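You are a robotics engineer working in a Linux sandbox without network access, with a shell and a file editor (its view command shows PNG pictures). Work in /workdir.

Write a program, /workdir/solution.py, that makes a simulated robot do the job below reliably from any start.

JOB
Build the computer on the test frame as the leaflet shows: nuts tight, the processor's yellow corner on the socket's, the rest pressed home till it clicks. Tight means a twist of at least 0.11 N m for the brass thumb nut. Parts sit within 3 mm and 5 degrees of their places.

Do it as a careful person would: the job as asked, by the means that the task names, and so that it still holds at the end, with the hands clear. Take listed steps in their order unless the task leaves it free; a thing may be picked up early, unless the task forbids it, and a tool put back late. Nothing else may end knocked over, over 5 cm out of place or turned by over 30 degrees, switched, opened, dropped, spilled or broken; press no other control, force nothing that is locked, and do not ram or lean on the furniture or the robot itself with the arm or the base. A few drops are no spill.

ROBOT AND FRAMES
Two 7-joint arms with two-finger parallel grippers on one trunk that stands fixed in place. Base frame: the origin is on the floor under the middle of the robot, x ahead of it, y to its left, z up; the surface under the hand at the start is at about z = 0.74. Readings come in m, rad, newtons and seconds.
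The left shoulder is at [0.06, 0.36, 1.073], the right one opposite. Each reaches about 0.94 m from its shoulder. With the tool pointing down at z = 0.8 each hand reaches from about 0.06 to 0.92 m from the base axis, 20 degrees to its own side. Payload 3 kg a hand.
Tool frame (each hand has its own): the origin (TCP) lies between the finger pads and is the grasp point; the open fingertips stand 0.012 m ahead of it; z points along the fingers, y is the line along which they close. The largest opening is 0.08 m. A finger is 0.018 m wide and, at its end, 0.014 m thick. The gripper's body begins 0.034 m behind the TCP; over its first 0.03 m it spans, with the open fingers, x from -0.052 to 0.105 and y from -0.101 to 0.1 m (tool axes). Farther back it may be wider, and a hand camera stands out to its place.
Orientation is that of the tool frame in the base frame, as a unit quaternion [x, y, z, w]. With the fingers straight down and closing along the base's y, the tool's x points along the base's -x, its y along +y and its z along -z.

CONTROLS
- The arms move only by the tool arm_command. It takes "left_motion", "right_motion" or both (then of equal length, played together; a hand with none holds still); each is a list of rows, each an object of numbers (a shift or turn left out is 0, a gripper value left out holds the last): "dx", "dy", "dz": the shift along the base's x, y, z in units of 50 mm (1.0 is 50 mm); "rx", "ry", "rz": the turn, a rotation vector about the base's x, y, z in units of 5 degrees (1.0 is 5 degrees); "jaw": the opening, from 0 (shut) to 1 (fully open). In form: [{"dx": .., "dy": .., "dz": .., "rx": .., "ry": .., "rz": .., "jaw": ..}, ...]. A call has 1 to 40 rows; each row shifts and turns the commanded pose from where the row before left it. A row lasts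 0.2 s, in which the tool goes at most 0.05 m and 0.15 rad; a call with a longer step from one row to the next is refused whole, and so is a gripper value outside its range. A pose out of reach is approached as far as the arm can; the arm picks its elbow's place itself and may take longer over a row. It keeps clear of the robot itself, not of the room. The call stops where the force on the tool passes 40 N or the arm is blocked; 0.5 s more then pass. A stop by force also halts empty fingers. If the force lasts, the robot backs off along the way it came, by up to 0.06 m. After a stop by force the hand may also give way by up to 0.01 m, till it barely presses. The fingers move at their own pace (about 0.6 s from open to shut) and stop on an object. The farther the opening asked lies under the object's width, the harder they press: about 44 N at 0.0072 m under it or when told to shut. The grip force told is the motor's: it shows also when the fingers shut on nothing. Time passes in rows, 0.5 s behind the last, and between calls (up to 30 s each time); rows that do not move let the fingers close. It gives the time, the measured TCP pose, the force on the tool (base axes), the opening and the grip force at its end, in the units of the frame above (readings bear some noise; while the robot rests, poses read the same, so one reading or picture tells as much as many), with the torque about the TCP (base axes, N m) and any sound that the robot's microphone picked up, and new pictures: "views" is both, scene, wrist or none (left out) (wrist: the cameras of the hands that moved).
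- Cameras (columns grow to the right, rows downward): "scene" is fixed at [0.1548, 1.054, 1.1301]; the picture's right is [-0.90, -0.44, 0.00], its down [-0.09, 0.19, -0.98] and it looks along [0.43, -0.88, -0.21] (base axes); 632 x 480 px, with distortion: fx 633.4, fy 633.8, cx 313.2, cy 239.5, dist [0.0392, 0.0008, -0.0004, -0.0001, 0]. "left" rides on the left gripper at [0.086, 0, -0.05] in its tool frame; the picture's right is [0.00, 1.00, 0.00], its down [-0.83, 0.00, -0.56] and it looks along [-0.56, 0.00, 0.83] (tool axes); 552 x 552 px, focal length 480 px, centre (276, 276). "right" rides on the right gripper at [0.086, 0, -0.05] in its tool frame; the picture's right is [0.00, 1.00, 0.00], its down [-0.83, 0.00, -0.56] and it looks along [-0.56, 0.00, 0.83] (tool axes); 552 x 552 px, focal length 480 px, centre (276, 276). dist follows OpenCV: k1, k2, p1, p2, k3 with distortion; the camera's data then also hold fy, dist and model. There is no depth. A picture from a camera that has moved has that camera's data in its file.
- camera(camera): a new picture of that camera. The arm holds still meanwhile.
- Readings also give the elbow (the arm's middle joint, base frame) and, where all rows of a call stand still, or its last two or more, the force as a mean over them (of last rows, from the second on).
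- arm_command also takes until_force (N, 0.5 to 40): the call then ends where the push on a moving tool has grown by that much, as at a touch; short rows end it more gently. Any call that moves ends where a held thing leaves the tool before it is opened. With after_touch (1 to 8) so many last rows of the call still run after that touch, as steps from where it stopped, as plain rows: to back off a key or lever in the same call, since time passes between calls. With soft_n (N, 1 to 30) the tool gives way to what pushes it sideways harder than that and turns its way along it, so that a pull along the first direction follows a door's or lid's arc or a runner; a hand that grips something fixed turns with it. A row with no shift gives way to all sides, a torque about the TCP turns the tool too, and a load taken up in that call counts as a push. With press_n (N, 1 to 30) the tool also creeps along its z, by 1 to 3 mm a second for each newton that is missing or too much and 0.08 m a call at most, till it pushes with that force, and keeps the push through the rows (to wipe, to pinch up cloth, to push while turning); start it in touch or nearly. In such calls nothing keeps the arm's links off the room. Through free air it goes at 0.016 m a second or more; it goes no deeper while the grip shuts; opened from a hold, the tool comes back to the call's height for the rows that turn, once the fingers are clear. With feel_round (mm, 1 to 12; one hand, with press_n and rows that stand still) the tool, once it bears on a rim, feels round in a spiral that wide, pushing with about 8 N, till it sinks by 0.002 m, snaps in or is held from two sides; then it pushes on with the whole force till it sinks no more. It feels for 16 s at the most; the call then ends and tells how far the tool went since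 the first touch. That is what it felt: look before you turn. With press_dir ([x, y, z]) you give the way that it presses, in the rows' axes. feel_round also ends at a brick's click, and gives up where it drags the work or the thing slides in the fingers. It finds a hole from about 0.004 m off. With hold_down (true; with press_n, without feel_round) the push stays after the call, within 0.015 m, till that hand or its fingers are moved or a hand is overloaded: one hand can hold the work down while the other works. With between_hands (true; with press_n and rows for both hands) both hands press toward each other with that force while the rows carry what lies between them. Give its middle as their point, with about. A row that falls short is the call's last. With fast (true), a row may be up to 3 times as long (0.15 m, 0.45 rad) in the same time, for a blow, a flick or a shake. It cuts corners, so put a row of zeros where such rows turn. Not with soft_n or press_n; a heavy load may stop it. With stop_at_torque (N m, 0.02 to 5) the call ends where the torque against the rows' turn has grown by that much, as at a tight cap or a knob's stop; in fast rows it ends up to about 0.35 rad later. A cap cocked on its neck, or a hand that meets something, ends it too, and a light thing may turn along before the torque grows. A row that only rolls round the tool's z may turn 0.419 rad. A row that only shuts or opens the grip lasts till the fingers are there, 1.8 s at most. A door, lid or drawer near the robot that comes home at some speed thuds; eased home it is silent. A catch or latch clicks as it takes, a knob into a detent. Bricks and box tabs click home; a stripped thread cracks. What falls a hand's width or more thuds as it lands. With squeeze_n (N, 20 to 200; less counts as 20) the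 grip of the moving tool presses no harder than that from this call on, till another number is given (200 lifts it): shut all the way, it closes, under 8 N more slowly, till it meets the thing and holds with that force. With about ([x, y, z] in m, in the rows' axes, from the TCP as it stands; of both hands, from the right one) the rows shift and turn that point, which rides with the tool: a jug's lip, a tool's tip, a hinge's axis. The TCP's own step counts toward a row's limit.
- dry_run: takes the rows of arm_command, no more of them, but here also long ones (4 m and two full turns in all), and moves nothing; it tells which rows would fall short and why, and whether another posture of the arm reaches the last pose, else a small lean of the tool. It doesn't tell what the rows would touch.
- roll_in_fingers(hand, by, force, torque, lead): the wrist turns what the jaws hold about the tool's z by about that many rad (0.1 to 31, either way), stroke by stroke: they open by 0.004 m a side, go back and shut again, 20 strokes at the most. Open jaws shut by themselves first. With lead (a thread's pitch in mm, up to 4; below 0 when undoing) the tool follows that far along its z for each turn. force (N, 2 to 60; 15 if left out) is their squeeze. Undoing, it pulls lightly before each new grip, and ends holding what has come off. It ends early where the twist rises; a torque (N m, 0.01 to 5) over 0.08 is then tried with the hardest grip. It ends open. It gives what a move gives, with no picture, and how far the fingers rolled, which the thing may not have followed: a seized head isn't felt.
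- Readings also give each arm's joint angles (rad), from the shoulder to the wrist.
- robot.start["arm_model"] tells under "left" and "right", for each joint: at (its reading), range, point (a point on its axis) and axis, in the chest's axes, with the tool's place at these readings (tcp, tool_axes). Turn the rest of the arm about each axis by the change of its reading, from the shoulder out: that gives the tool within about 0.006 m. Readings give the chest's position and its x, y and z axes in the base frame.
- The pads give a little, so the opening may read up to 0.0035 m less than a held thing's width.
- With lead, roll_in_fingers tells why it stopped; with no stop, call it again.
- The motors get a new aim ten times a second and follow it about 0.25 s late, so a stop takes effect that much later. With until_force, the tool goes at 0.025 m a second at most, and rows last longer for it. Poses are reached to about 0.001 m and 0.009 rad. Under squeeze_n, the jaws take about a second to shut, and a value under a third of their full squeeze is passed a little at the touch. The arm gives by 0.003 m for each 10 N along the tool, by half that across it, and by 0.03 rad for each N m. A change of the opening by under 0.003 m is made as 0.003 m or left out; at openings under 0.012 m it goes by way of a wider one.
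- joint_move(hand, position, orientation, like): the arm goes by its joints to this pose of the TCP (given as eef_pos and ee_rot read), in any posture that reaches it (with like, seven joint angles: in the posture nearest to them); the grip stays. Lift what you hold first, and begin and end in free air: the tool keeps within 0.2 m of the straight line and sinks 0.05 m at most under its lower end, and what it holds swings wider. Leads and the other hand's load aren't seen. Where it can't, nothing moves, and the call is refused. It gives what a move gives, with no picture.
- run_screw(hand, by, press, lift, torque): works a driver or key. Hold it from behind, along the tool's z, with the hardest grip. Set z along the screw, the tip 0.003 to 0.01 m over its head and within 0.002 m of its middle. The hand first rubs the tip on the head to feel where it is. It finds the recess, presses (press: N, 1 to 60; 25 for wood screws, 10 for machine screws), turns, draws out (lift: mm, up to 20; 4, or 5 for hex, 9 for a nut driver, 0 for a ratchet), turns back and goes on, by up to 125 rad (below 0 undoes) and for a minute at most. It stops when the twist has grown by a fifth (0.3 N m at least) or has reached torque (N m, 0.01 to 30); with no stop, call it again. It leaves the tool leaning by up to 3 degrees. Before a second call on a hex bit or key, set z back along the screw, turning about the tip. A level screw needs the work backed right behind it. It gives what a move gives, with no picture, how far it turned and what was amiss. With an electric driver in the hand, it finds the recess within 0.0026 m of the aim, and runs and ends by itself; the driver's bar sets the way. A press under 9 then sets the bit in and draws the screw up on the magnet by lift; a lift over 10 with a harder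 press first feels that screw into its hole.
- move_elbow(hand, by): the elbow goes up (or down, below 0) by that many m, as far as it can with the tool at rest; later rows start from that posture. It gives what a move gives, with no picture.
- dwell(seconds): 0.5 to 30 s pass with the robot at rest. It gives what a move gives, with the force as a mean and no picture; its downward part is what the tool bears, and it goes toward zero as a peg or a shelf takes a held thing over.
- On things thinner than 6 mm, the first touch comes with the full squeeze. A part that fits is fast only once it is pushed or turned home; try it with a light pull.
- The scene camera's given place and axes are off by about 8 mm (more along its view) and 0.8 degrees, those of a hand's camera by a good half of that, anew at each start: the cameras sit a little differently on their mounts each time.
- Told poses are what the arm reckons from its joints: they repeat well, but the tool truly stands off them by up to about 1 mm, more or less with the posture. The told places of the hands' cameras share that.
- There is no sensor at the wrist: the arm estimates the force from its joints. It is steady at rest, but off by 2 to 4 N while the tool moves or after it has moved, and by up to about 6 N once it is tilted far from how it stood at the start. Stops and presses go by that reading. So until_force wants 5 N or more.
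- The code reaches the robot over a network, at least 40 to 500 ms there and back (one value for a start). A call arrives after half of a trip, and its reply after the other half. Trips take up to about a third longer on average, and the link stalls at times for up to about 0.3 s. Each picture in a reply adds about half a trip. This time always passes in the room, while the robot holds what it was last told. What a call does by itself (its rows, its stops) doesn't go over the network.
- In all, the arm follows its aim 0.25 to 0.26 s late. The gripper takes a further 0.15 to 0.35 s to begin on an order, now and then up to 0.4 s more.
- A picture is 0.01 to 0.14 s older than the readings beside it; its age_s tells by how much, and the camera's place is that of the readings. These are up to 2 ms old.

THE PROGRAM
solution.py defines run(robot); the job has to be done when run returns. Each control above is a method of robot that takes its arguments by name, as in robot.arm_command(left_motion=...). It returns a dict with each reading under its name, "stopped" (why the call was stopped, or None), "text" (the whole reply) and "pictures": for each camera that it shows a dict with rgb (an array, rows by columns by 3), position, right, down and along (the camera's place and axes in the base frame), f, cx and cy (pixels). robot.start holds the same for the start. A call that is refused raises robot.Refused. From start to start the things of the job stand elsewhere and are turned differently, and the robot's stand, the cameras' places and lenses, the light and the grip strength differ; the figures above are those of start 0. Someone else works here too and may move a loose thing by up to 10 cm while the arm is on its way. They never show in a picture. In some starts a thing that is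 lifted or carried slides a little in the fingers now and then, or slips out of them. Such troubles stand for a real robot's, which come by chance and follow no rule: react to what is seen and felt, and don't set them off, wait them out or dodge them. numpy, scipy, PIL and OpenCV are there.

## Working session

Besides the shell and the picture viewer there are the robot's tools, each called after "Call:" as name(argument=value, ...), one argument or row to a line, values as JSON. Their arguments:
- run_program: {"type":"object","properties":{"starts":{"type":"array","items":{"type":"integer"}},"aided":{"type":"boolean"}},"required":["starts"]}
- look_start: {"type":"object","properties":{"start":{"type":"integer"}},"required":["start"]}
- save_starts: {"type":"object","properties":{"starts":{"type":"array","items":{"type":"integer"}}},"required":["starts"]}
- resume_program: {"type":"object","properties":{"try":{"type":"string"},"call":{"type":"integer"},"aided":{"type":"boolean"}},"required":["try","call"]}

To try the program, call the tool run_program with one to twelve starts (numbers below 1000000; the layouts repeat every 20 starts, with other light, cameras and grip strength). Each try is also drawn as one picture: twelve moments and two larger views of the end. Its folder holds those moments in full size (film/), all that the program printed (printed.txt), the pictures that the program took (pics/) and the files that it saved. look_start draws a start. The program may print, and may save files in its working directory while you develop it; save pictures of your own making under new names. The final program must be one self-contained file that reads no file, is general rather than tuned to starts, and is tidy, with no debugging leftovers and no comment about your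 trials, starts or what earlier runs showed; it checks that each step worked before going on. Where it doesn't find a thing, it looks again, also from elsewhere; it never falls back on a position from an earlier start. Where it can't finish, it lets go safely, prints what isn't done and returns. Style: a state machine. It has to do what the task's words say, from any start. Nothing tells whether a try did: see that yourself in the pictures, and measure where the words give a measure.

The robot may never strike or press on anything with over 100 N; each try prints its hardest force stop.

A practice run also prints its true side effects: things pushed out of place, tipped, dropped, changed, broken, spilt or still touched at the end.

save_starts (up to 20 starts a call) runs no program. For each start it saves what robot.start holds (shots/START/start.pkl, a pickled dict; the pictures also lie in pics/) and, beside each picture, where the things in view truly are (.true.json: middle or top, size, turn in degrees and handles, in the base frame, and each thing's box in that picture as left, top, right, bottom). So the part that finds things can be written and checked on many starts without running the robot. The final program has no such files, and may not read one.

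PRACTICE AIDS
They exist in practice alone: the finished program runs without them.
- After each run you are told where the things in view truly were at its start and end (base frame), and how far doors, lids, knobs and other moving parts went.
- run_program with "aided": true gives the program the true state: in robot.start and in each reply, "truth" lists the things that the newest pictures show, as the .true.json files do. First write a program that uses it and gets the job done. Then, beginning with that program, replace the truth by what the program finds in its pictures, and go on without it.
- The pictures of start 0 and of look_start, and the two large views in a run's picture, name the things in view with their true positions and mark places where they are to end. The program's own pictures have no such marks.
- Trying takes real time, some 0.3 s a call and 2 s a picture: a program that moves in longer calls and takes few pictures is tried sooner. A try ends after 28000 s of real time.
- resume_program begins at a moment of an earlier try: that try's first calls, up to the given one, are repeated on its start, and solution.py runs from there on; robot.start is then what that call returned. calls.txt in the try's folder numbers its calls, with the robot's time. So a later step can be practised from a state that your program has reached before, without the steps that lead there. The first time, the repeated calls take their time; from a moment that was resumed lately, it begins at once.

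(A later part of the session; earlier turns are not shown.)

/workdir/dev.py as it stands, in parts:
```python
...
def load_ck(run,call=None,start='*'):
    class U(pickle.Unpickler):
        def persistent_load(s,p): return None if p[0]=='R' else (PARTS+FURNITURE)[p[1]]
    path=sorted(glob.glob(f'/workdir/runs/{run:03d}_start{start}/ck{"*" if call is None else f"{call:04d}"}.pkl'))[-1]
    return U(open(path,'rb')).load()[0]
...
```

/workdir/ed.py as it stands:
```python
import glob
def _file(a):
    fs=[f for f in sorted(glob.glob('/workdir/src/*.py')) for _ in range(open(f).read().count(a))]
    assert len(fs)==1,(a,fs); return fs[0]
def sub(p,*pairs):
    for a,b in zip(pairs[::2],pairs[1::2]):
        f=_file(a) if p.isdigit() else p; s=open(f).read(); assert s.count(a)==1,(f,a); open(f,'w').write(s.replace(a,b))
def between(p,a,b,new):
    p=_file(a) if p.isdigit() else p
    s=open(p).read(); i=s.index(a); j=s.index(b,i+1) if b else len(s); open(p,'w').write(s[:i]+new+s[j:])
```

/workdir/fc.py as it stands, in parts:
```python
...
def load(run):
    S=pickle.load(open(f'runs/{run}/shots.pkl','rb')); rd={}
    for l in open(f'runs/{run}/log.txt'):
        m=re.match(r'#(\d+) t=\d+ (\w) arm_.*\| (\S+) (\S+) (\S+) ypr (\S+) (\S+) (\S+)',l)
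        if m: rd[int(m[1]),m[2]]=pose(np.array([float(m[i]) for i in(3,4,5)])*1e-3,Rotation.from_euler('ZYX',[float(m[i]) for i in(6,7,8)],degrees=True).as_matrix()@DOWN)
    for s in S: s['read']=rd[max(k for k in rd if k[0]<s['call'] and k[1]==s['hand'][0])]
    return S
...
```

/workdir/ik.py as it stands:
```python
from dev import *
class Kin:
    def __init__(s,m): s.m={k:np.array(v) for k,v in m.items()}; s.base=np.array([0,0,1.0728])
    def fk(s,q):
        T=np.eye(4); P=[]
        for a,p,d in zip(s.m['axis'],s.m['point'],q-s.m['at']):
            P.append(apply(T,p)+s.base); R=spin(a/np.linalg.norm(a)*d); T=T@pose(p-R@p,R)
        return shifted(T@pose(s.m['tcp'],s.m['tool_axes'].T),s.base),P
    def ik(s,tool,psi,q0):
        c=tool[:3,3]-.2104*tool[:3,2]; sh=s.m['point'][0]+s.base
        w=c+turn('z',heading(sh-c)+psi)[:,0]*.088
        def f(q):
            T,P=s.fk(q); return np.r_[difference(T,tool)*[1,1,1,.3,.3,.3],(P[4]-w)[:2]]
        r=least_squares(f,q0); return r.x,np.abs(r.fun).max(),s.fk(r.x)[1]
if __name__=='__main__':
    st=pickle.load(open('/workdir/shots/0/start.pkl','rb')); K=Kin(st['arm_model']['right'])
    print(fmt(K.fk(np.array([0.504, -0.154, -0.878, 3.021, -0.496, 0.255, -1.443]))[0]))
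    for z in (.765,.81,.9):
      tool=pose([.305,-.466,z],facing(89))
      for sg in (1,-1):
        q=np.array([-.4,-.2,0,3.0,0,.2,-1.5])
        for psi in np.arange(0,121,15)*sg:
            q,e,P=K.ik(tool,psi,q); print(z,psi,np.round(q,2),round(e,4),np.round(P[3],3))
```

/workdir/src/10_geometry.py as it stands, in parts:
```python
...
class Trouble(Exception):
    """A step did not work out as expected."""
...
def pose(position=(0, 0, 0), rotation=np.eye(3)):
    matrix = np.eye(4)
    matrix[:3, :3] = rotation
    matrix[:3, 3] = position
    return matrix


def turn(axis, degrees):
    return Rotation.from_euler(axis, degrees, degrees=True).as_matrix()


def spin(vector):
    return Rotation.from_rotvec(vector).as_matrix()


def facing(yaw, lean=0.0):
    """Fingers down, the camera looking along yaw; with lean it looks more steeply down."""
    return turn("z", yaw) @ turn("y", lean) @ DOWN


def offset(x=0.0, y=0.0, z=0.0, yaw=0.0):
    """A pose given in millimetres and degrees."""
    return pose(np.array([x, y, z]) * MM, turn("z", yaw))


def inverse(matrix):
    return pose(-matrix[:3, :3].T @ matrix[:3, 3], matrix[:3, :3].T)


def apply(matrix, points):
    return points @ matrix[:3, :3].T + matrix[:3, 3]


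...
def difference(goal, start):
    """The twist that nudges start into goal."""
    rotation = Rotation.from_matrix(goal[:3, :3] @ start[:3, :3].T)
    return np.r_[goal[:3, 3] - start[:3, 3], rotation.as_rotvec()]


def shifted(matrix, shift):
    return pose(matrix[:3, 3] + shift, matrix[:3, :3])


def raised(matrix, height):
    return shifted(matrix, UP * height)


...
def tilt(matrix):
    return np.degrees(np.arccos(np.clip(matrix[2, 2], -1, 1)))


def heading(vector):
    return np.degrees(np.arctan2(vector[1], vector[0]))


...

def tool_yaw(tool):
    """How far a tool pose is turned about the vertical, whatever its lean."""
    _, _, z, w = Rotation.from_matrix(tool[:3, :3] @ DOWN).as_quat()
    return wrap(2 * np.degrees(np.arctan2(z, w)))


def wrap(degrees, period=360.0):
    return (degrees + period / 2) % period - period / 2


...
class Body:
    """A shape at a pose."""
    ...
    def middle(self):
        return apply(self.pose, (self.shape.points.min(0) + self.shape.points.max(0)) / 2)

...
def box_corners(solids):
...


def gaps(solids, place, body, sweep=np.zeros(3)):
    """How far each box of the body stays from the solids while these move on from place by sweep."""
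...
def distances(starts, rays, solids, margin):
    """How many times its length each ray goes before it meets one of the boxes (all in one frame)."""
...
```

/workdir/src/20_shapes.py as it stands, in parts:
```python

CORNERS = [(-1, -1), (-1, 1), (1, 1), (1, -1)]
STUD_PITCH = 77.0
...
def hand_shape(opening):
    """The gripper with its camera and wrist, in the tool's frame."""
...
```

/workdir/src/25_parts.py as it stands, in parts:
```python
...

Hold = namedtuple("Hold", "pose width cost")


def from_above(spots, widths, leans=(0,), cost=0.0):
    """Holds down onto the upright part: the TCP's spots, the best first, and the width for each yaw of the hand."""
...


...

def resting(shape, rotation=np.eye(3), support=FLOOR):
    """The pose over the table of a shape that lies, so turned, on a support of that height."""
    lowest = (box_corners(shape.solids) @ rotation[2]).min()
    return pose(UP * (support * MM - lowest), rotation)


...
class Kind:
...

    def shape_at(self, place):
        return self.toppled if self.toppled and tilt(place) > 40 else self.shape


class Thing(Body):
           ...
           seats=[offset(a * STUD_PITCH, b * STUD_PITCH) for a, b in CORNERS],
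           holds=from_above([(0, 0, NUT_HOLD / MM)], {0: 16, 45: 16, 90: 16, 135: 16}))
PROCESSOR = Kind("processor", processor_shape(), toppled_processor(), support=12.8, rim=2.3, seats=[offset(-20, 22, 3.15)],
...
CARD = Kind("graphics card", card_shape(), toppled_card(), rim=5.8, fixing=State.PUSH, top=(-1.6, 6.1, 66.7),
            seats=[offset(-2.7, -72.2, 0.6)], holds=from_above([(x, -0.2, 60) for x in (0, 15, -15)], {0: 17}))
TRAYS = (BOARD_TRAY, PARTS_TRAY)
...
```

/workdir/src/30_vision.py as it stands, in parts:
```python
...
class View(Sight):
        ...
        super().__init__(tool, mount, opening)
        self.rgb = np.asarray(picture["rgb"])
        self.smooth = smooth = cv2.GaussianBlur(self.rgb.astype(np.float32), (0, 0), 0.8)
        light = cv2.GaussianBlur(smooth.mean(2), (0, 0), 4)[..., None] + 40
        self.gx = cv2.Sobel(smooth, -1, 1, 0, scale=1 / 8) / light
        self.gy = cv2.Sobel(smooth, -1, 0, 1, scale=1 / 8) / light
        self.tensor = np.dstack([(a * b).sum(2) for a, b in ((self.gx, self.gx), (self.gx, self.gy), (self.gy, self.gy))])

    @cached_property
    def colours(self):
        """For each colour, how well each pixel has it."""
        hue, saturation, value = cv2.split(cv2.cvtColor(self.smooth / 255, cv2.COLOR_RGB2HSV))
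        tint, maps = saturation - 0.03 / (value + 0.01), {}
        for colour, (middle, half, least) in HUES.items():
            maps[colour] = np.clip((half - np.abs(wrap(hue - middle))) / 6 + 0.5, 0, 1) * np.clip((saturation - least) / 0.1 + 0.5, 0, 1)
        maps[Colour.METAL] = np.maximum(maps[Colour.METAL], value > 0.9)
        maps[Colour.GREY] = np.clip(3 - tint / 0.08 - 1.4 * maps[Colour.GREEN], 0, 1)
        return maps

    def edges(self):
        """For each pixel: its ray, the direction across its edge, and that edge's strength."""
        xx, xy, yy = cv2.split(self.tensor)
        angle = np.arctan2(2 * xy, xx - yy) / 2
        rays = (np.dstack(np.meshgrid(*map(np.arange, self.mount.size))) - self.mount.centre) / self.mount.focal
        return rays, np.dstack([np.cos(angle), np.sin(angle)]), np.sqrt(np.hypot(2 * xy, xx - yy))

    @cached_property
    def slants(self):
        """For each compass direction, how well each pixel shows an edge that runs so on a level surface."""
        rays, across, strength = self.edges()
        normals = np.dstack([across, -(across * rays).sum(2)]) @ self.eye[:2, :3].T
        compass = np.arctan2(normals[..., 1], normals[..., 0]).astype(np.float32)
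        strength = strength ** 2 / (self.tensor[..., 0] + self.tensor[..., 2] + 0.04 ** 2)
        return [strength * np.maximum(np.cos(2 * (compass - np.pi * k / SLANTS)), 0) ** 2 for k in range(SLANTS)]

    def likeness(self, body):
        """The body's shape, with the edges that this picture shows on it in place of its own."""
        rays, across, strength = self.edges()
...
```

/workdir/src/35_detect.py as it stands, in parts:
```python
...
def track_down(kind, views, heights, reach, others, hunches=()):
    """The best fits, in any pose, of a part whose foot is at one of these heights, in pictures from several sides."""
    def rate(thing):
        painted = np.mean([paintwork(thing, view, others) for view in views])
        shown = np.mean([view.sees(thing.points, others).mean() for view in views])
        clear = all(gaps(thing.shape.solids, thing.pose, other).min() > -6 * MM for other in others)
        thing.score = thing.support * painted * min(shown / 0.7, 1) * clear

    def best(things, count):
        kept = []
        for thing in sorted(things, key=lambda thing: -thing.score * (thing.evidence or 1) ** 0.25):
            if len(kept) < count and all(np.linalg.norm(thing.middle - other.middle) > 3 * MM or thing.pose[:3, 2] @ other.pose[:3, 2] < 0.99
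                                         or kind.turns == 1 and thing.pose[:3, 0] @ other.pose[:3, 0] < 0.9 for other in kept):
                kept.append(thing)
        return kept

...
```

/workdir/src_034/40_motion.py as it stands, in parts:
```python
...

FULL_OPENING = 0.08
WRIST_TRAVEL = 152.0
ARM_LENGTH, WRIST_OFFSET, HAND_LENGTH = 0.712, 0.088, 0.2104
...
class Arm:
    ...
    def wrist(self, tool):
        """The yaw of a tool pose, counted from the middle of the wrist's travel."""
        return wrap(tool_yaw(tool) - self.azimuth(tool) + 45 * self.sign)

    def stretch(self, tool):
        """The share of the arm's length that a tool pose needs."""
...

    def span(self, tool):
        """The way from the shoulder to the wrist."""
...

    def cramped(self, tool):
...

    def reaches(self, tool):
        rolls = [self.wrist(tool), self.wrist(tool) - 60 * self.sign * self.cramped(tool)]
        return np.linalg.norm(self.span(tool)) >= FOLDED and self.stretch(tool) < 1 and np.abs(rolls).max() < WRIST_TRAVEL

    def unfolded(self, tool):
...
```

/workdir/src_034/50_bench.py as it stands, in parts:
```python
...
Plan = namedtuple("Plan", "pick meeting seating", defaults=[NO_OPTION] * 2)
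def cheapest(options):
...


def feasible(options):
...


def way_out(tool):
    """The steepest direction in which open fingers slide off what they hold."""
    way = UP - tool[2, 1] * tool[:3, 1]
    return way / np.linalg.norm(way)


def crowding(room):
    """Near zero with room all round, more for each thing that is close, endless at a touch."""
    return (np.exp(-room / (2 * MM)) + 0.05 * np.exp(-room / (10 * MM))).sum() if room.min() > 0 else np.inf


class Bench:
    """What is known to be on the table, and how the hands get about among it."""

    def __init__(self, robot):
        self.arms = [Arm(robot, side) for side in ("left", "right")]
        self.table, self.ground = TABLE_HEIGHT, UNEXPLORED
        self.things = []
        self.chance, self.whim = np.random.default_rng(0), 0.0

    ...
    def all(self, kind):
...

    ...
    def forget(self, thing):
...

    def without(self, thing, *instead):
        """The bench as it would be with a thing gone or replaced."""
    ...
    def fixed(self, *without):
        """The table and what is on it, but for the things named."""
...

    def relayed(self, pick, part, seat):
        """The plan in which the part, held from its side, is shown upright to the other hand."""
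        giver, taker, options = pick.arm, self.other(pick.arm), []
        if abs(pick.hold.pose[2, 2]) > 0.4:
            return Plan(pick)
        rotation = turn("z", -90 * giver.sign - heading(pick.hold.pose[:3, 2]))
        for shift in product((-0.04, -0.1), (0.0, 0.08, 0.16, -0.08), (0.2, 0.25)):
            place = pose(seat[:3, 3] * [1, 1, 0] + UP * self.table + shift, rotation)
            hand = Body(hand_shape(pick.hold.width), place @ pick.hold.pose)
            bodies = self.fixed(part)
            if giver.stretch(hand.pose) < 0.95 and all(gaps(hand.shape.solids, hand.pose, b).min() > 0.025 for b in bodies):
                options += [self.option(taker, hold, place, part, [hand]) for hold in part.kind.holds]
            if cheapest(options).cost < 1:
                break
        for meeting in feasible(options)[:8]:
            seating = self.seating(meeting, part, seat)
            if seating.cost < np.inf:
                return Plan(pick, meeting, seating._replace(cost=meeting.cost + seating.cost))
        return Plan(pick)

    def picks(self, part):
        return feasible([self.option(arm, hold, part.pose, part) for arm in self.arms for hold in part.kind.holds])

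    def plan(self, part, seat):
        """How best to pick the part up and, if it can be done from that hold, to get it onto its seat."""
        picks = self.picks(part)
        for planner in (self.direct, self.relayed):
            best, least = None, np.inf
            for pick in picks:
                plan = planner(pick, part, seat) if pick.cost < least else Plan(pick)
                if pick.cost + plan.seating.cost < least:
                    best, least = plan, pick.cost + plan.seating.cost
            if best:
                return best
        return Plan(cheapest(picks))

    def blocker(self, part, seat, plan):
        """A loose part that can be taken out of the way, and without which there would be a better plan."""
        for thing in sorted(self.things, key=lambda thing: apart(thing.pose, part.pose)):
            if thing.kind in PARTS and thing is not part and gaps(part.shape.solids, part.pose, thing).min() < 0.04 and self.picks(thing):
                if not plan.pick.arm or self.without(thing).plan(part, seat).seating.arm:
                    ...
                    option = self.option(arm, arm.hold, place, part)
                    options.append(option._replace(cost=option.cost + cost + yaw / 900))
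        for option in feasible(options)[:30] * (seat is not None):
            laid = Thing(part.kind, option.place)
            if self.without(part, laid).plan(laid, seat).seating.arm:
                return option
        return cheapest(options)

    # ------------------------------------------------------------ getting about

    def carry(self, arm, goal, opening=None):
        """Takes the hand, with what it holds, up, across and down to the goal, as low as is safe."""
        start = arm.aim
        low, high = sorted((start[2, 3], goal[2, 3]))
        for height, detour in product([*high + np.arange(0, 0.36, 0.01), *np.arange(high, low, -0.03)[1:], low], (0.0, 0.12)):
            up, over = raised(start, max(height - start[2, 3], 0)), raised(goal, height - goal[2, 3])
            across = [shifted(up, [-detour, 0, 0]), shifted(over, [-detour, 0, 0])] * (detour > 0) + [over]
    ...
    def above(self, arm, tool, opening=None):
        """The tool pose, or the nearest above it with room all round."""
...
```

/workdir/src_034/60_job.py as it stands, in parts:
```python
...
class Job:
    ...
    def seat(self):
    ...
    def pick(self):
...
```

```bash
cd /workdir; rm -rf src_036; cp -r src src_036; cat > e.py <<'EOF'
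from ed import *
sub('10','''def tool_yaw(tool):''','''def squared(rotation):
    """The rotation, tipped the shortest way till one of its axes is upright."""
    axis = max([*rotation.T, *-rotation.T], key=lambda axis: axis[2])
    return spin(np.cross(axis, UP) / np.sinc(np.arccos(min(axis[2], 1)) / np.pi)) @ rotation


def tool_yaw(tool):''')
sub('25','''Hold = namedtuple("Hold", "pose width cost")
''','''Hold = namedtuple("Hold", "pose width cost square", defaults=[True])
PAD = np.array(list(product(np.arange(-9, 9.1, 1.5), [0], np.arange(-7.5, 12.1, 1.5)))) * MM


def way_out(tool):
    """The steepest direction in which open fingers slide off what they hold."""
    way = UP - tool[2, 1] * tool[:3, 1]
    return way / np.linalg.norm(way)


def crowding(room):
    """Near zero with room all round, more for each thing that is close, endless at a touch."""
    return (np.exp(-room / (2 * MM)) + 0.05 * np.exp(-room / (10 * MM))).sum() if room.min() > 0 else np.inf
''',
'''def resting(shape, rotation''','''def from_all_sides(shape, asides, leans, skews=((0, 0),)):
    """Holds down onto each of the shape's faces, wherever the pads get a fair bite of it."""
    holds = []
    for rotation in Rotation.create_group("O").as_matrix():
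        lying, corners = Body(shape, pose(rotation=rotation)), box_corners(shape.solids).reshape(-1, 3) @ rotation.T
        top, size = corners.max(0), np.ptp(corners, axis=0)
        depths = {min(share * size[2], 22 * MM) for share in (0.85, 0.65, 0.45)}
        for aside, depth, lean, (yaw, roll) in product(asides, depths, leans, skews):
            axes, square = turn("x", roll) @ facing(yaw, lean), not (yaw or roll)
            tips = top - size * [0.5 - aside, 0.5, 0] + UP * (9 * MM * abs(axes[2, 0]) - depth)
            tool = pose(tips - 12 * MM * axes[:, 2], axes)
            pad, across = apply(inverse(lying.pose) @ tool, PAD), axes[:, 1] @ rotation
            one, other = (0.1 - distances(pad + 0.1 * side, -side[None], shape.solids, 0) for side in (across, -across))
            width = one.max() + other.max() + MM
            bite = ((one > one.max() - 1.5 * MM) & (other > other.max() - 1.5 * MM) if square else one > -1).sum()
            if bite >= 6 and width < FULL_OPENING - 5 * MM:
                tool = shifted(tool, axes[:, 1] * (one.max() - other.max()) / 2)
                if gaps(hand_shape(width + 3 * MM).solids, tool, lying, way_out(tool) * 0.06).min() > MM:
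                    cost = 0.3 + 8 / bite + 10 * abs(aside) * size[0] + abs(lean) / 150 + (abs(yaw) + abs(roll)) / 40
                    holds.append(Hold(inverse(lying.pose) @ tool, width, cost, square))
    return holds


def resting(shape, rotation''',
'''    def shape_at(self, place):''','''    @cached_property
    def any_holds(self):
        return from_all_sides(self.toppled or self.shape, (0, 0.15, -0.15, 0.3, -0.3, 0.44, -0.44), (0, -20, 15, 30, 44))

    @cached_property
    def skew_holds(self):
        """Holds that do not meet the faces squarely: good enough to take it somewhere else."""
        return from_all_sides(self.toppled or self.shape, (0, 0.25, -0.25), (0, 25), list(product((0, 12, -12, 24, -24), (0, 20, -20)))[1:])

    @cached_property
    def giving_holds(self):
        """Holds from the side or from below that leave room for the other hand to take it from above."""
        holds = []
        for hold in self.any_holds:
            if -0.4 < hold.pose[2, 2] < 0.9:
                giver = Body(hand_shape(hold.width), hold.pose)
                cost = min(crowding(gaps(hand_shape(taker.width + 5 * MM).solids, taker.pose, giver, UP * 0.06))
                           for taker in self.holds if tilt(taker.pose) > 130)
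                holds += [hold._replace(cost=hold.cost + cost)] * int(cost < np.inf)
        return holds

    def shape_at(self, place):''',
'''holds=from_above([(0, 0, NUT_HOLD / MM)], {0: 16, 45: 16, 90: 16, 135: 16}))''',
'''holds=from_above([(0, 0, NUT_HOLD / MM)], {0: 16, 45: 16, 90: 16, 135: 16}) + from_above([(0, 0, 23.5)], {0: 16, 90: 16}, cost=0.5))''',
'''holds=from_above([(x, -0.2, 60) for x in (0, 15, -15)], {0: 17}))''',
'''holds=from_above([(x, -0.2, 60) for x in (0, 15, -15, 32, -32)], {0: 17}))''')
between('50','''def way_out(tool):
    """The steepest direction in which open fingers slide off what they hold."""
    way = UP - tool[2, 1] * tool[:3, 1]
    return way / np.linalg.norm(way)


def crowding(room):
    """Near zero with room all round, more for each thing that is close, endless at a touch."""
    return (np.exp(-room / (2 * MM)) + 0.05 * np.exp(-room / (10 * MM))).sum() if room.min() > 0 else np.inf


class Bench''','class Bench','') if 0 else None
s=open('src/50_bench.py').read(); i=s.index('def way_out'); j=s.index('class Bench'); open('src/50_bench.py','w').write(s[:i]+s[j:])
sub('40','FULL_OPENING = 0.08\n','','CORNERS = [(-1','FULL_OPENING = 0.08\nCORNERS = [(-1')
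sub('40','''    def reaches(self, tool):
        rolls = [self.wrist(tool), self.wrist(tool) - 60 * self.sign * self.cramped(tool)]
''','''    def reaches(self, tool):
        x, y, _ = (0.27 * UP - 0.65 * self.span(tool)) @ tool[:3, :3]
        rolls = [self.wrist(tool), self.wrist(tool) - 60 * self.sign * self.cramped(tool), wrap(heading([x, y]) + 45 * self.sign)]
''')
between('50','    def relayed(self','    # ------------------------------------------------------------ getting about','''    def relayed(self, pick, part, seat):
        """The plan in which the part, held from its side, is shown about upright to the other hand."""
        giver, taker, options = pick.arm, self.other(pick.arm), []
        rise = 90 - tilt(pick.hold.pose)
        if rise < -25:
            return Plan(pick)
        rotation = turn("z", -90 * giver.sign) @ turn("y", max(rise - 15, 0)) @ turn("z", -heading(pick.hold.pose[:3, 2]))
        for shift in product((-0.04, -0.1), (0.0, 0.08, 0.16, -0.08), (0.2, 0.25)):
            place = pose(seat[:3, 3] * [1, 1, 0] + UP * self.table + shift, rotation)
            hand = Body(hand_shape(pick.hold.width), place @ pick.hold.pose)
            if giver.reaches(hand.pose) and giver.stretch(hand.pose) < 0.95:
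                if all(gaps(hand.shape.solids, hand.pose, body).min() > 0.025 for body in self.fixed(part)):
                    options += [self.option(taker, hold, place, part, [hand]) for hold in part.kind.holds]
            if cheapest(options).cost < 1 + pick.hold.cost:
                break
        for meeting in feasible(options)[:8]:
            seating = self.seating(meeting, part, seat)
            if seating.cost < np.inf:
                return Plan(pick, meeting, seating._replace(cost=meeting.cost + seating.cost))
        return Plan(pick)

    def picks(self, part, holds):
        return feasible([self.option(arm, hold, part.pose, part) for arm in self.arms for hold in holds])

    def plan(self, part, seat):
        """How best to pick the part up and get it onto its seat without laying it down; None if there is no such way."""
        def ways():
            yield self.direct, part.kind.holds
            yield self.relayed, part.kind.holds
            yield self.relayed, part.kind.giving_holds * int(tilt(part.pose) > 30)

        for planner, holds in ways():
            plans = (planner(pick, part, seat) for pick in self.picks(part, holds))
            plans = list(islice((plan for plan in plans if plan.seating.arm), 10))
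            if plans:
                return min(plans, key=lambda plan: plan.pick.cost + plan.seating.cost)
        return None

    def lifting(self, part):
        """The plan just to pick the part up, however it lies; None if no hand can get at it."""
        kind = part.kind
        picks = self.picks(part, kind.holds) or self.picks(part, kind.any_holds) or self.picks(part, kind.skew_holds)
        return Plan(picks[0]) if picks else None

    def clearing(self, part, seat):
        """What to take elsewhere, and how, to get to a plan: a thing in the way, else the part itself, else what is next to it."""
        near = [thing for thing in self.things if thing.kind in PARTS and thing is not part and thing.score]
        near = sorted(near, key=lambda thing: gaps(part.shape.solids, part.pose, thing).min())[:3]
        blockers = [thing for thing in near if thing.kind not in SLOTTED and self.without(thing).plan(part, seat)]
        for thing in blockers + [part] + near:
            if plan := self.lifting(thing):
                return thing, plan
        raise Trouble(f"no hand can get at the {part.kind.name}")

    def free_place(self, arm, part, seat):
        """A roomy place in a tray for the held part to lie flat: if may be, one from which it can get to the seat."""
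        options, bodies, held = [], self.fixed(part), part.pose[:3, :3]
        for tray, yaw, askew in product(self.all(BOARD_TRAY) + self.all(PARTS_TRAY), (0, 90, -90), (False, True)):
            rest = resting(part.shape, turn("z", yaw) @ (held if askew else squared(held)))
            for x, y in product(np.arange(-90, 91, 30), np.arange(-110, 111, 27.5)):
                place = shifted(rest, (tray.pose @ offset(x, y))[:3, 3])
                room = [gaps(part.shape.solids, raised(place, 2 * MM), body, UP * 0.1) for body in bodies]
                cost = crowding(np.concatenate(room) / 5) + max(either.stretch(place @ arm.hold.pose) for either in self.arms) ** 8
                if cost < np.inf:
                    option = self.option(arm, arm.hold, place, part)
                    options.append(option._replace(cost=option.cost + cost + abs(yaw) / 900 + 10 * askew))
        for option in feasible(options)[:30] * (seat is not None):
            laid = Thing(part.kind, option.place)
            if self.without(part, laid).plan(laid, seat):
                return option
        return cheapest(options)

''')
sub('35','''    def rate(thing):''','''    def rate(thing):''',
'''        clear = all(gaps(thing.shape.solids, thing.pose, other).min() > -6 * MM for other in others)
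        thing.score = thing.support * painted * min(shown / 0.7, 1) * clear
''','''        clear = all(gaps(thing.shape.solids, thing.pose, other).min() > -10 * MM for other in others)
        new = all(gaps(np.zeros((1, 2, 3)), pose(thing.middle), other).min() > 2 * MM for other in others if other.shape is kind.shape)
        thing.score = thing.support * painted * min(shown / 0.7, 1) * clear * new

    def merit(thing):
        """Of two fits that are better than chance, the one that explains more edges."""
        return thing.score + max(thing.score - 0.25, 0) * thing.evidence / max(thing.support, 0.25)
''','''sorted(things, key=lambda thing: -thing.score * (thing.evidence or 1) ** 0.25)''','''sorted(things, key=merit, reverse=True)''')
EOF
python3 e.py; cat mkdrop.py; cat > t.py <<'EOF'
from dev import *
for k in PARTS:
    t=time.time(); a=k.any_holds; t1=time.time(); g=k.giving_holds; t2=time.time(); s=k.skew_holds
    import collections
    c=collections.Counter((int(round(90-tilt(h.pose))), 'xyz'[np.abs(h.pose[:3,1]).argmax()]) for h in g)
    print(k.name,len(a),len(g),len(s),f'{t1-t:.1f} {t2-t1:.1f} {time.time()-t2:.1f}', {kk:(v,round(min(h.cost for h in g if (int(round(90-tilt(h.pose))), 'xyz'[np.abs(h.pose[:3,1]).argmax()])==kk),2)) for kk,v in sorted(c.items())})
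EOF
OMP_NUM_THREADS=1 python3 t.py
```

```text
from fd import *
import ast
D=[]
for st in (20,23,29,24):
    S=shots_of(35,st); j=load_ck(35,None,st); M={a.side:a.mount for a in j.bench.arms}
    L=open(f'runs/035_start{st}/log.txt').read().split('\n')
    far=[];cur=None
    for l in L:
        m=re.match(r'#(\d+) shot (\d+) \w+ (far|near):',l)
        if m:
            (far if m[3]=='far' else cur['near']).append(S[int(m[2])])
        if l.startswith('DROPPED') and '{' in l:
            name=l[8:l.index(' from')]; t=ast.literal_eval(l[l.index('{'):]); at=np.array(l[l.index('[')+1:l.index(']')].split(),float)
            cur=dict(start=st,name=name,truth=t,at=at,far=far,near=[],mount=M[far[0]['hand']],call=far[0]['call']); D.append(cur); far=[]
for d in D:
    cks=sorted(glob.glob(f"runs/035_start{d['start']}/ck*.pkl")); c=[int(k[-8:-4]) for k in cks if int(k[-8:-4])<=d['call']][-1]
    j=load_ck(35,c,d['start']); d['things']=[(t.kind.name,t.pose,t.shape.solids) for t in j.bench.things if t is not j.part]
pickle.dump(D,open('drops.pkl','wb'))
ims=[]
for i,d in enumerate(D):
    s=d['near'][0]; v=View(s,s['tool'],d['mount'],s['width']); u=v.project(np.array([d['truth']['centre']]))[0].astype(int)
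    h={'thumb nut':50,'memory module':190,'graphics card':190}.get(d['name'],110); u=np.clip(u,h,552-h)
    im=cv2.resize(v.rgb[u[1]-h:u[1]+h,u[0]-h:u[0]+h],(300,300),interpolation=cv2.INTER_CUBIC); cv2.putText(im,f"{i} t{d['truth']['tilt']}",(3,16),0,.55,(255,0,255),2); ims.append((d['name'],im))
print(len(D))
mont([im for n,im in ims if n=='thumb nut'],4,'v.png'); mont([im for n,im in sorted(ims,key=lambda x:x[0]) if n!='thumb nut'],5,'m.png')
mainboard 299 184 572 1.3 0.1 3.1 {(-20, 'y'): (2, np.float64(0.67)), (-15, 'y'): (2, np.float64(0.63)), (0, 'y'): (2, np.float64(0.6)), (0, 'z'): (172, np.float64(0.37)), (15, 'x'): (1, np.float64(1.59)), (15, 'y'): (1, np.float64(0.92)), (20, 'x'): (1, np.float64(1.15)), (20, 'y'): (1, np.float64(0.85)), (30, 'x'): (1, np.float64(1.93)), (30, 'y'): (1, np.float64(1.74))}
thumb nut 1812 88 5552 0.9 2.0 2.4 {(0, 'x'): (6, np.float64(2.02)), (0, 'y'): (6, np.float64(2.02)), (15, 'x'): (2, np.float64(2.25)), (15, 'y'): (2, np.float64(2.25)), (20, 'x'): (6, np.float64(1.92)), (20, 'y'): (6, np.float64(1.92)), (44, 'x'): (2, np.float64(4.12)), (44, 'y'): (2, np.float64(4.12)), (46, 'x'): (14, np.float64(1.31)), (46, 'y'): (14, np.float64(1.31)), (60, 'x'): (14, np.float64(1.21)), (60, 'y'): (14, np.float64(1.21))}
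processor 1392 86 2688 0.6 0.4 1.5 {(0, 'z'): (12, np.float64(1.86)), (20, 'x'): (28, np.float64(1.18)), (44, 'x'): (26, np.float64(1.34)), (46, 'x'): (10, np.float64(1.88)), (60, 'x'): (10, np.float64(1.76))}
chipset cooler 2512 514 5808 0.7 3.0 1.7 {(0, 'x'): (6, np.float64(2.32)), (0, 'y'): (6, np.float64(3.96)), (0, 'z'): (164, np.float64(0.63)), (20, 'x'): (42, np.float64(1.02)), (20, 'y'): (42, np.float64(1.19)), (30, 'x'): (4, np.float64(1.86)), (30, 'y'): (6, np.float64(1.61)), (44, 'x'): (40, np.float64(1.17)), (44, 'y'): (40, np.float64(1.1)), (46, 'x'): (40, np.float64(0.94)), (46, 'y'): (40, np.float64(0.97)), (60, 'x'): (42, np.float64(0.79)), (60, 'y'): (42, np.float64(0.79))}
heat sink 912 228 2232 0.7 0.3 1.6 {(-15, 'x'): (2, np.float64(1.79)), (-15, 'y'): (2, np.float64(1.79)), (0, 'x'): (4, np.float64(0.76)), (0, 'y'): (4, np.float64(0.76)), (0, 'z'): (32, np.float64(2.12)), (15, 'x'): (4, np.float64(1.17)), (15, 'y'): (4, np.float64(1.17)), (20, 'x'): (12, np.float64(0.6)), (20, 'y'): (12, np.float64(0.6)), (30, 'x'): (6, np.float64(0.92)), (30, 'y'): (6, np.float64(0.92)), (44, 'x'): (14, np.float64(0.74)), (44, 'y'): (14, np.float64(0.74)), (46, 'x'): (28, np.float64(0.73)), (46, 'y'): (28, np.float64(0.73)), (60, 'x'): (28, np.float64(0.62)), (60, 'y'): (28, np.float64(0.62))}
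fan 1392 488 2304 0.4 3.6 0.9 {(0, 'x'): (6, np.float64(0.81)), (0, 'y'): (6, np.float64(0.81)), (0, 'z'): (216, np.float64(0.44)), (15, 'x'): (8, np.float64(1.26)), (15, 'y'): (8, np.float64(1.26)), (20, 'x'): (14, np.float64(0.61)), (20, 'y'): (14, np.float64(0.61)), (30, 'x'): (12, np.float64(0.93)), (30, 'y'): (12, np.float64(0.93)), (44, 'x'): (14, np.float64(0.78)), (44, 'y'): (14, np.float64(0.78)), (46, 'x'): (40, np.float64(0.77)), (46, 'y'): (40, np.float64(0.77)), (60, 'x'): (42, np.float64(0.65)), (60, 'y'): (42, np.float64(0.65))}
power module 1928 282 3408 0.6 0.6 1.5 {(-15, 'x'): (4, np.float64(0.78)), (0, 'x'): (6, np.float64(0.63)), (0, 'y'): (18, np.float64(0.65)), (0, 'z'): (4, np.float64(1.95)), (15, 'x'): (6, np.float64(0.73)), (20, 'x'): (6, np.float64(0.76)), (20, 'y'): (40, np.float64(0.64)), (30, 'x'): (8, np.float64(0.83)), (44, 'x'): (10, np.float64(0.83)), (44, 'y'): (36, np.float64(0.86)), (46, 'x'): (30, np.float64(0.84)), (46, 'y'): (42, np.float64(0.78)), (60, 'x'): (30, np.float64(0.74)), (60, 'y'): (42, np.float64(0.66))}
memory module 784 414 1746 0.5 1.3 1.5 {(-20, 'x'): (14, np.float64(0.48)), (-15, 'x'): (14, np.float64(0.45)), (0, 'x'): (28, np.float64(0.35)), (0, 'z'): (240, np.float64(0.87)), (15, 'x'): (14, np.float64(0.45)), (20, 'x'): (14, np.float64(0.49)), (30, 'x'): (14, np.float64(0.56)), (44, 'x'): (14, np.float64(0.66)), (46, 'x'): (20, np.float64(0.78)), (60, 'x'): (42, np.float64(0.57))}
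graphics card 569 307 1167 0.4 0.7 1.1 {(-20, 'y'): (14, np.float64(0.52)), (-15, 'y'): (14, np.float64(0.48)), (0, 'y'): (24, np.float64(0.37)), (0, 'z'): (184, np.float64(0.51)), (15, 'y'): (12, np.float64(0.48)), (20, 'y'): (13, np.float64(0.51)), (30, 'y'): (13, np.float64(0.59)), (44, 'y'): (14, np.float64(0.68)), (46, 'y'): (6, np.float64(0.82)), (60, 'y'): (13, np.float64(0.69))}
```

```bash
cd /workdir; cat >> ik.py <<'EOF'
_K={}
def ik_margin(side,tool):
    """Best joint margin (rad) over elbow postures."""
    if side not in _K: _K[side]=Kin(pickle.load(open('/workdir/shots/0/start.pkl','rb'))['arm_model'][side])
    K=_K[side]; rng=K.m['range']; best=(-9,None); rs=np.random.default_rng(0)
    lo,hi=rng[:,0],rng[:,1]
    for k in range(7):
        q0=np.array([0,0,0,2.2,0,.8,[-.8,-2.6,1][k%3]])+rs.normal(size=7)*.4*(k>2); q0=np.clip(q0,lo+.01,hi-.01)
        def f(q):
            T,P=K.fk(q); return np.r_[difference(T,tool)*[30,30,30,10,10,10],np.maximum(.35-np.minimum(q-lo,hi-q),0),.05*q[2]]
        r=least_squares(f,q0,max_nfev=40); m=np.minimum(r.x-lo,hi-r.x)
        if np.abs(r.fun[:6]).max()<.03 and abs(r.x[2])<1.6 and m.min()>best[0]: best=(m.min(),m.argmin()+1,r.x)
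        if best[0]>.25: break
    return best
EOF
cat > tp.py <<'EOF'
from ik import *
K={k.name:k for k in PARTS}
def opt(o): return f'{o.arm.side[0]} c{o.cost:.1f} rise {90-tilt(o.hold.pose):.0f}{"xyz"[np.abs(o.hold.pose[:3,1]).argmax()]} lean {180-tilt(o.place@o.hold.pose):.0f}' if o.cost<np.inf else '-'
def ikm(o): m=ik_margin(o.arm.side,o.place@o.hold.pose); return '' if m[0]>.15 else f' IK!{m[0]:.2f} j{m[1]}'
def say(p):
    if not p: return 'NONE'
    s=opt(p.pick)+ikm(p.pick)
    if p.meeting.arm: s+=' | give'+ikm(p.pick._replace(place=p.meeting.place))+' take '+opt(p.meeting)+ikm(p.meeting)
    return s
def ck(start,kind):
    for f in sorted(glob.glob(f'runs/034_start{start}/ck*.pkl')):
        j=load_ck(34,int(f[-8:-4]),start)
        if j.todo[0][0] is kind and j.base is not None and j.part is not None and not any(a.load for a in j.bench.arms): return j
if __name__=='__main__':
  rs=np.random.default_rng(int(sys.argv[2]))
  for name in sys.argv[1].split(','):
    kind=[k for k in PARTS if name in k.name][-1]
    for start in (40,47,52):
        j=ck(start,kind); b=j.bench; home=j.part.pose[:3,3]; b.forget(j.part)
        for a in b.arms: a.hold=None
        faces={'side':turn('y',90),'side2':turn('x',90),'flip':turn('x',180),'up':np.eye(3)}
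        use={NUT:['side','side','flip'],PROCESSOR:['flip','up'],COOLER:['side','side2','flip'],SINK:['side','flip'],FAN:['flip','side'],POWER:['side2'],MEMORY:['side','side'],CARD:['side2','side2']}[kind]
        for f in use:
            while True:
                s=rs.uniform(0,1); at=home*(1-s)+j.seat[:3,3]*s+rs.normal(size=3)*.03
                R=turn('z',rs.uniform(0,360))@faces[f]@turn('z',180*rs.integers(2)); t=Thing(kind,pose(rotation=R)); t.pose=shifted(resting(t.shape,R,0),[*at[:2],.84])
                while min(gaps(t.shape.solids,raised(t.pose,-.0005),o).min() for o in b.fixed())>0: t.pose=raised(t.pose,-.0005)
                if t.middle[2]<.80: break
            t.score=.5; bb=b.without(None,t); t0=time.time(); p=bb.plan(t,j.seat); out=say(p)
            if not p:
                try:
                    th,p=bb.clearing(t,j.seat); out=f'aside {th.kind.name[-6:] if th is not t else ""} {"" if p.pick.hold.square else "skew "}'+say(p)
                    if th is t:
                        arm=p.pick.arm; arm.hold=p.pick.hold; o=bb.free_place(arm,t,j.seat)
                        if o.cost<np.inf: l=Thing(kind,o.place); out+=' => '+say(bb.without(t,l).plan(l,j.seat))
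                        else: out+=' NO PLACE'
                except Trouble as e: out='NO PICK'
            print(start,name,f,np.round(t.middle*1e3),out,f'{time.time()-t0:.0f}s',flush=True)
EOF
export OMP_NUM_THREADS=1; (timeout 560 python3 tp.py nut,proc,cooler,power 1 > a.txt 2>&1 &  timeout 560 python3 tp.py memory,card,sink,fan 1 > b.txt 2>&1; wait); cat a.txt b.txt
```

```text
40 nut side [704. 132. 758.] aside  l c1.0 rise 0y lean 0 => l c2.9 rise 15y lean 15 | give take r c2.1 rise -90y lean 0 7s
40 nut side [656.  89. 760.] l c2.5 rise 20y lean 20 | give take r c1.0 rise -90x lean 5 0s
40 nut flip [657. 108. 748.] l c5.7 rise 46x lean 44 | give take r c0.4 rise -90y lean 31 0s
47 nut side [478. 152. 747.] aside  l c1.7 rise 0y lean 0 => r c2.6 rise 0y lean 0 | give take l c1.8 rise -90y lean 0 5s
47 nut side [544. 236. 751.] aside mb nut l c0.4 rise -90x lean 0 1s
47 nut flip [493. 148. 748.] l c2.3 rise 60x lean 30 | give take r c0.4 rise -90y lean 45 1s
52 nut side [459. 116. 747.] l c2.8 rise 20y lean 20 | give take r c1.0 rise -90x lean 5 1s
52 nut side [385. 108. 747.] aside  l c1.3 rise 0z lean 0 => l c2.8 rise 20y lean 20 | give take r c1.0 rise -90x lean 5 6s
52 nut flip [491. 142. 748.] l c3.2 rise 60x lean 30 | give take r c0.4 rise -90y lean 45 1s
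40 proc flip [681. -55. 776.] aside  r c1.8 rise 90y lean 0 => l c2.9 rise 60x lean 30 | give take r c0.3 rise -90y lean 45 4s
40 proc up [711. -20. 783.] r c0.9 rise -90y lean 0 0s
47 proc flip [ 407. -185.  780.] r c2.0 rise 60x lean 30 | give take l c0.3 rise -90y lean 45 0s
47 proc up [ 341. -184.  780.] r c0.6 rise -90y lean 0 0s
52 proc flip [410. -76. 783.] r c2.2 rise 60x lean 30 | give take l c0.3 rise -90y lean 45 0s
52 proc up [ 389. -186.  754.] aside  r c1.1 rise -90y lean 0 => l c1.2 rise -90y lean 0 2s
40 cooler side [ 722. -199.  758.] r c1.0 rise 0z lean 0 | give take l c0.5 rise -75y lean 15 5s
40 cooler side2 [ 697. -154.  751.] r c1.4 rise 0z lean 15 | give take l c0.5 rise -75x lean 15 1s
40 cooler flip [597. -30. 774.] l c1.3 rise 60y lean 30 | give take r c0.3 rise -90x lean 45 1s
47 cooler side [ 480. -162.  765.] r c1.9 rise 20y lean 20 | give take l c0.9 rise -75x lean 16 1s
47 cooler side2 [461. -46. 784.] r c1.1 rise 0z lean 0 | give take l c0.4 rise -75x lean 15 1s
47 cooler flip [ 446. -129.  760.] l c1.2 rise 60y lean 30 | give take r c0.3 rise -90x lean 45 1s
52 cooler side [ 470. -123.  754.] r c1.2 rise 0z lean 0 | give take l c0.5 rise -75y lean 15 1s
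52 cooler side2 [451. -24. 791.] l c0.9 rise 0z lean 0 | give take r c0.4 rise -75x lean 15 1s
52 cooler flip [415. -67. 784.] r c1.2 rise 60y lean 30 | give take l c0.3 rise -90x lean 45 1s
40 power side2 [704. -53. 799.] l c1.1 rise 20x lean 20 | give take r c0.2 rise -90x lean 5 1s
47 power side2 [ 430. -170.  777.] r c1.4 rise 20x lean 20 | give take l c0.2 rise -90x lean 5 0s
52 power side2 [ 459. -180.  777.] l c0.9 rise 0x lean 0 | give take r c0.3 rise -90x lean 0 0s
40 memory side [ 611. -112.  785.] r c1.5 rise 0z lean 0 | give take l c0.9 rise -90x lean 0 3s
40 memory side [ 607. -126.  754.] r c1.8 rise 0z lean 0 | give take l c0.5 rise -90x lean 0 1s
47 memory side [ 441. -210.  781.] r c1.3 rise 0z lean 0 | give take l c0.9 rise -90x lean 0 1s
47 memory side [ 412. -128.  766.] aside  r c1.1 rise 0z lean 0 => l c4.0 rise 0z lean 15 | give take r c0.5 rise -90x lean 0 4s
52 memory side [ 413. -135.  776.] r c1.6 rise 0z lean 0 | give take l c0.3 rise -90x lean 0 2s
52 memory side [ 438. -140.  753.] l c4.3 rise 0z lean 0 | give take r c0.9 rise -90x lean 0 1s
40 card side2 [ 667. -166.  764.] aside  r c1.1 rise 0z lean 0 => r c2.0 rise 0z lean 20 | give take l c0.2 rise -90y lean 0 3s
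40 card side2 [ 690. -140.  761.] r c3.2 rise 0z lean 15 | give take l c0.7 rise -90y lean 0 1s
47 card side2 [ 490. -214.  763.] r c1.3 rise 0z lean 30 | give take l c0.3 rise -90y lean 0 1s
47 card side2 [ 517. -237.  760.] r c1.1 rise 0z lean 44 | give take l c0.4 rise -90y lean 0 1s
52 card side2 [ 374. -215.  760.] r c1.5 rise 0z lean 0 | give take l c0.3 rise -90y lean 0 1s
52 card side2 [ 387. -124.  790.] r c1.4 rise 0z lean 20 | give take l c0.2 rise -90y lean 0 1s
40 sink side [ 575. -344.  772.] r c0.8 rise 20y lean 20 | give take l c0.4 rise -90x lean 5 1s
40 sink flip [ 630. -245.  795.] r c0.8 rise 60y lean 30 | give take l c0.2 rise -90x lean 45 1s
47 sink side [ 386. -291.  783.] r c1.0 rise 20y lean 20 IK!-9.00 jNone | give take l c0.3 rise -90x lean 5 1s
47 sink flip [471. -92. 791.] l c0.9 rise 60y lean 30 | give take r c0.2 rise -90x lean 45 1s
52 sink side [ 424. -119.  792.] l c0.8 rise 20y lean 20 | give take r c0.3 rise -90x lean 5 0s
52 sink flip [ 421. -217.  790.] r c0.8 rise 60y lean 30 | give take l c0.2 rise -90x lean 45 1s
40 fan flip [ 683. -125.  758.] r c1.0 rise 60x lean 30 | give take l c0.3 rise -90y lean 45 5s
40 fan side [ 691. -202.  769.] r c0.9 rise 20y lean 20 | give take l c0.4 rise -90x lean 5 1s
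47 fan flip [ 451. -148.  758.] l c1.2 rise 60y lean 30 | give take r c0.2 rise -90x lean 45 2s
47 fan side [ 497. -285.  769.] r c0.6 rise 0z lean 0 | give take l c0.3 rise -75y lean 15 1s
52 fan flip [ 465. -148.  746.] r c1.9 rise 60y lean 30 | give take l c0.2 rise -90x lean 45 2s
52 fan side [ 479. -164.  776.] r c0.8 rise 20y lean 20 | give take l c0.3 rise -90x lean 5 1s
```

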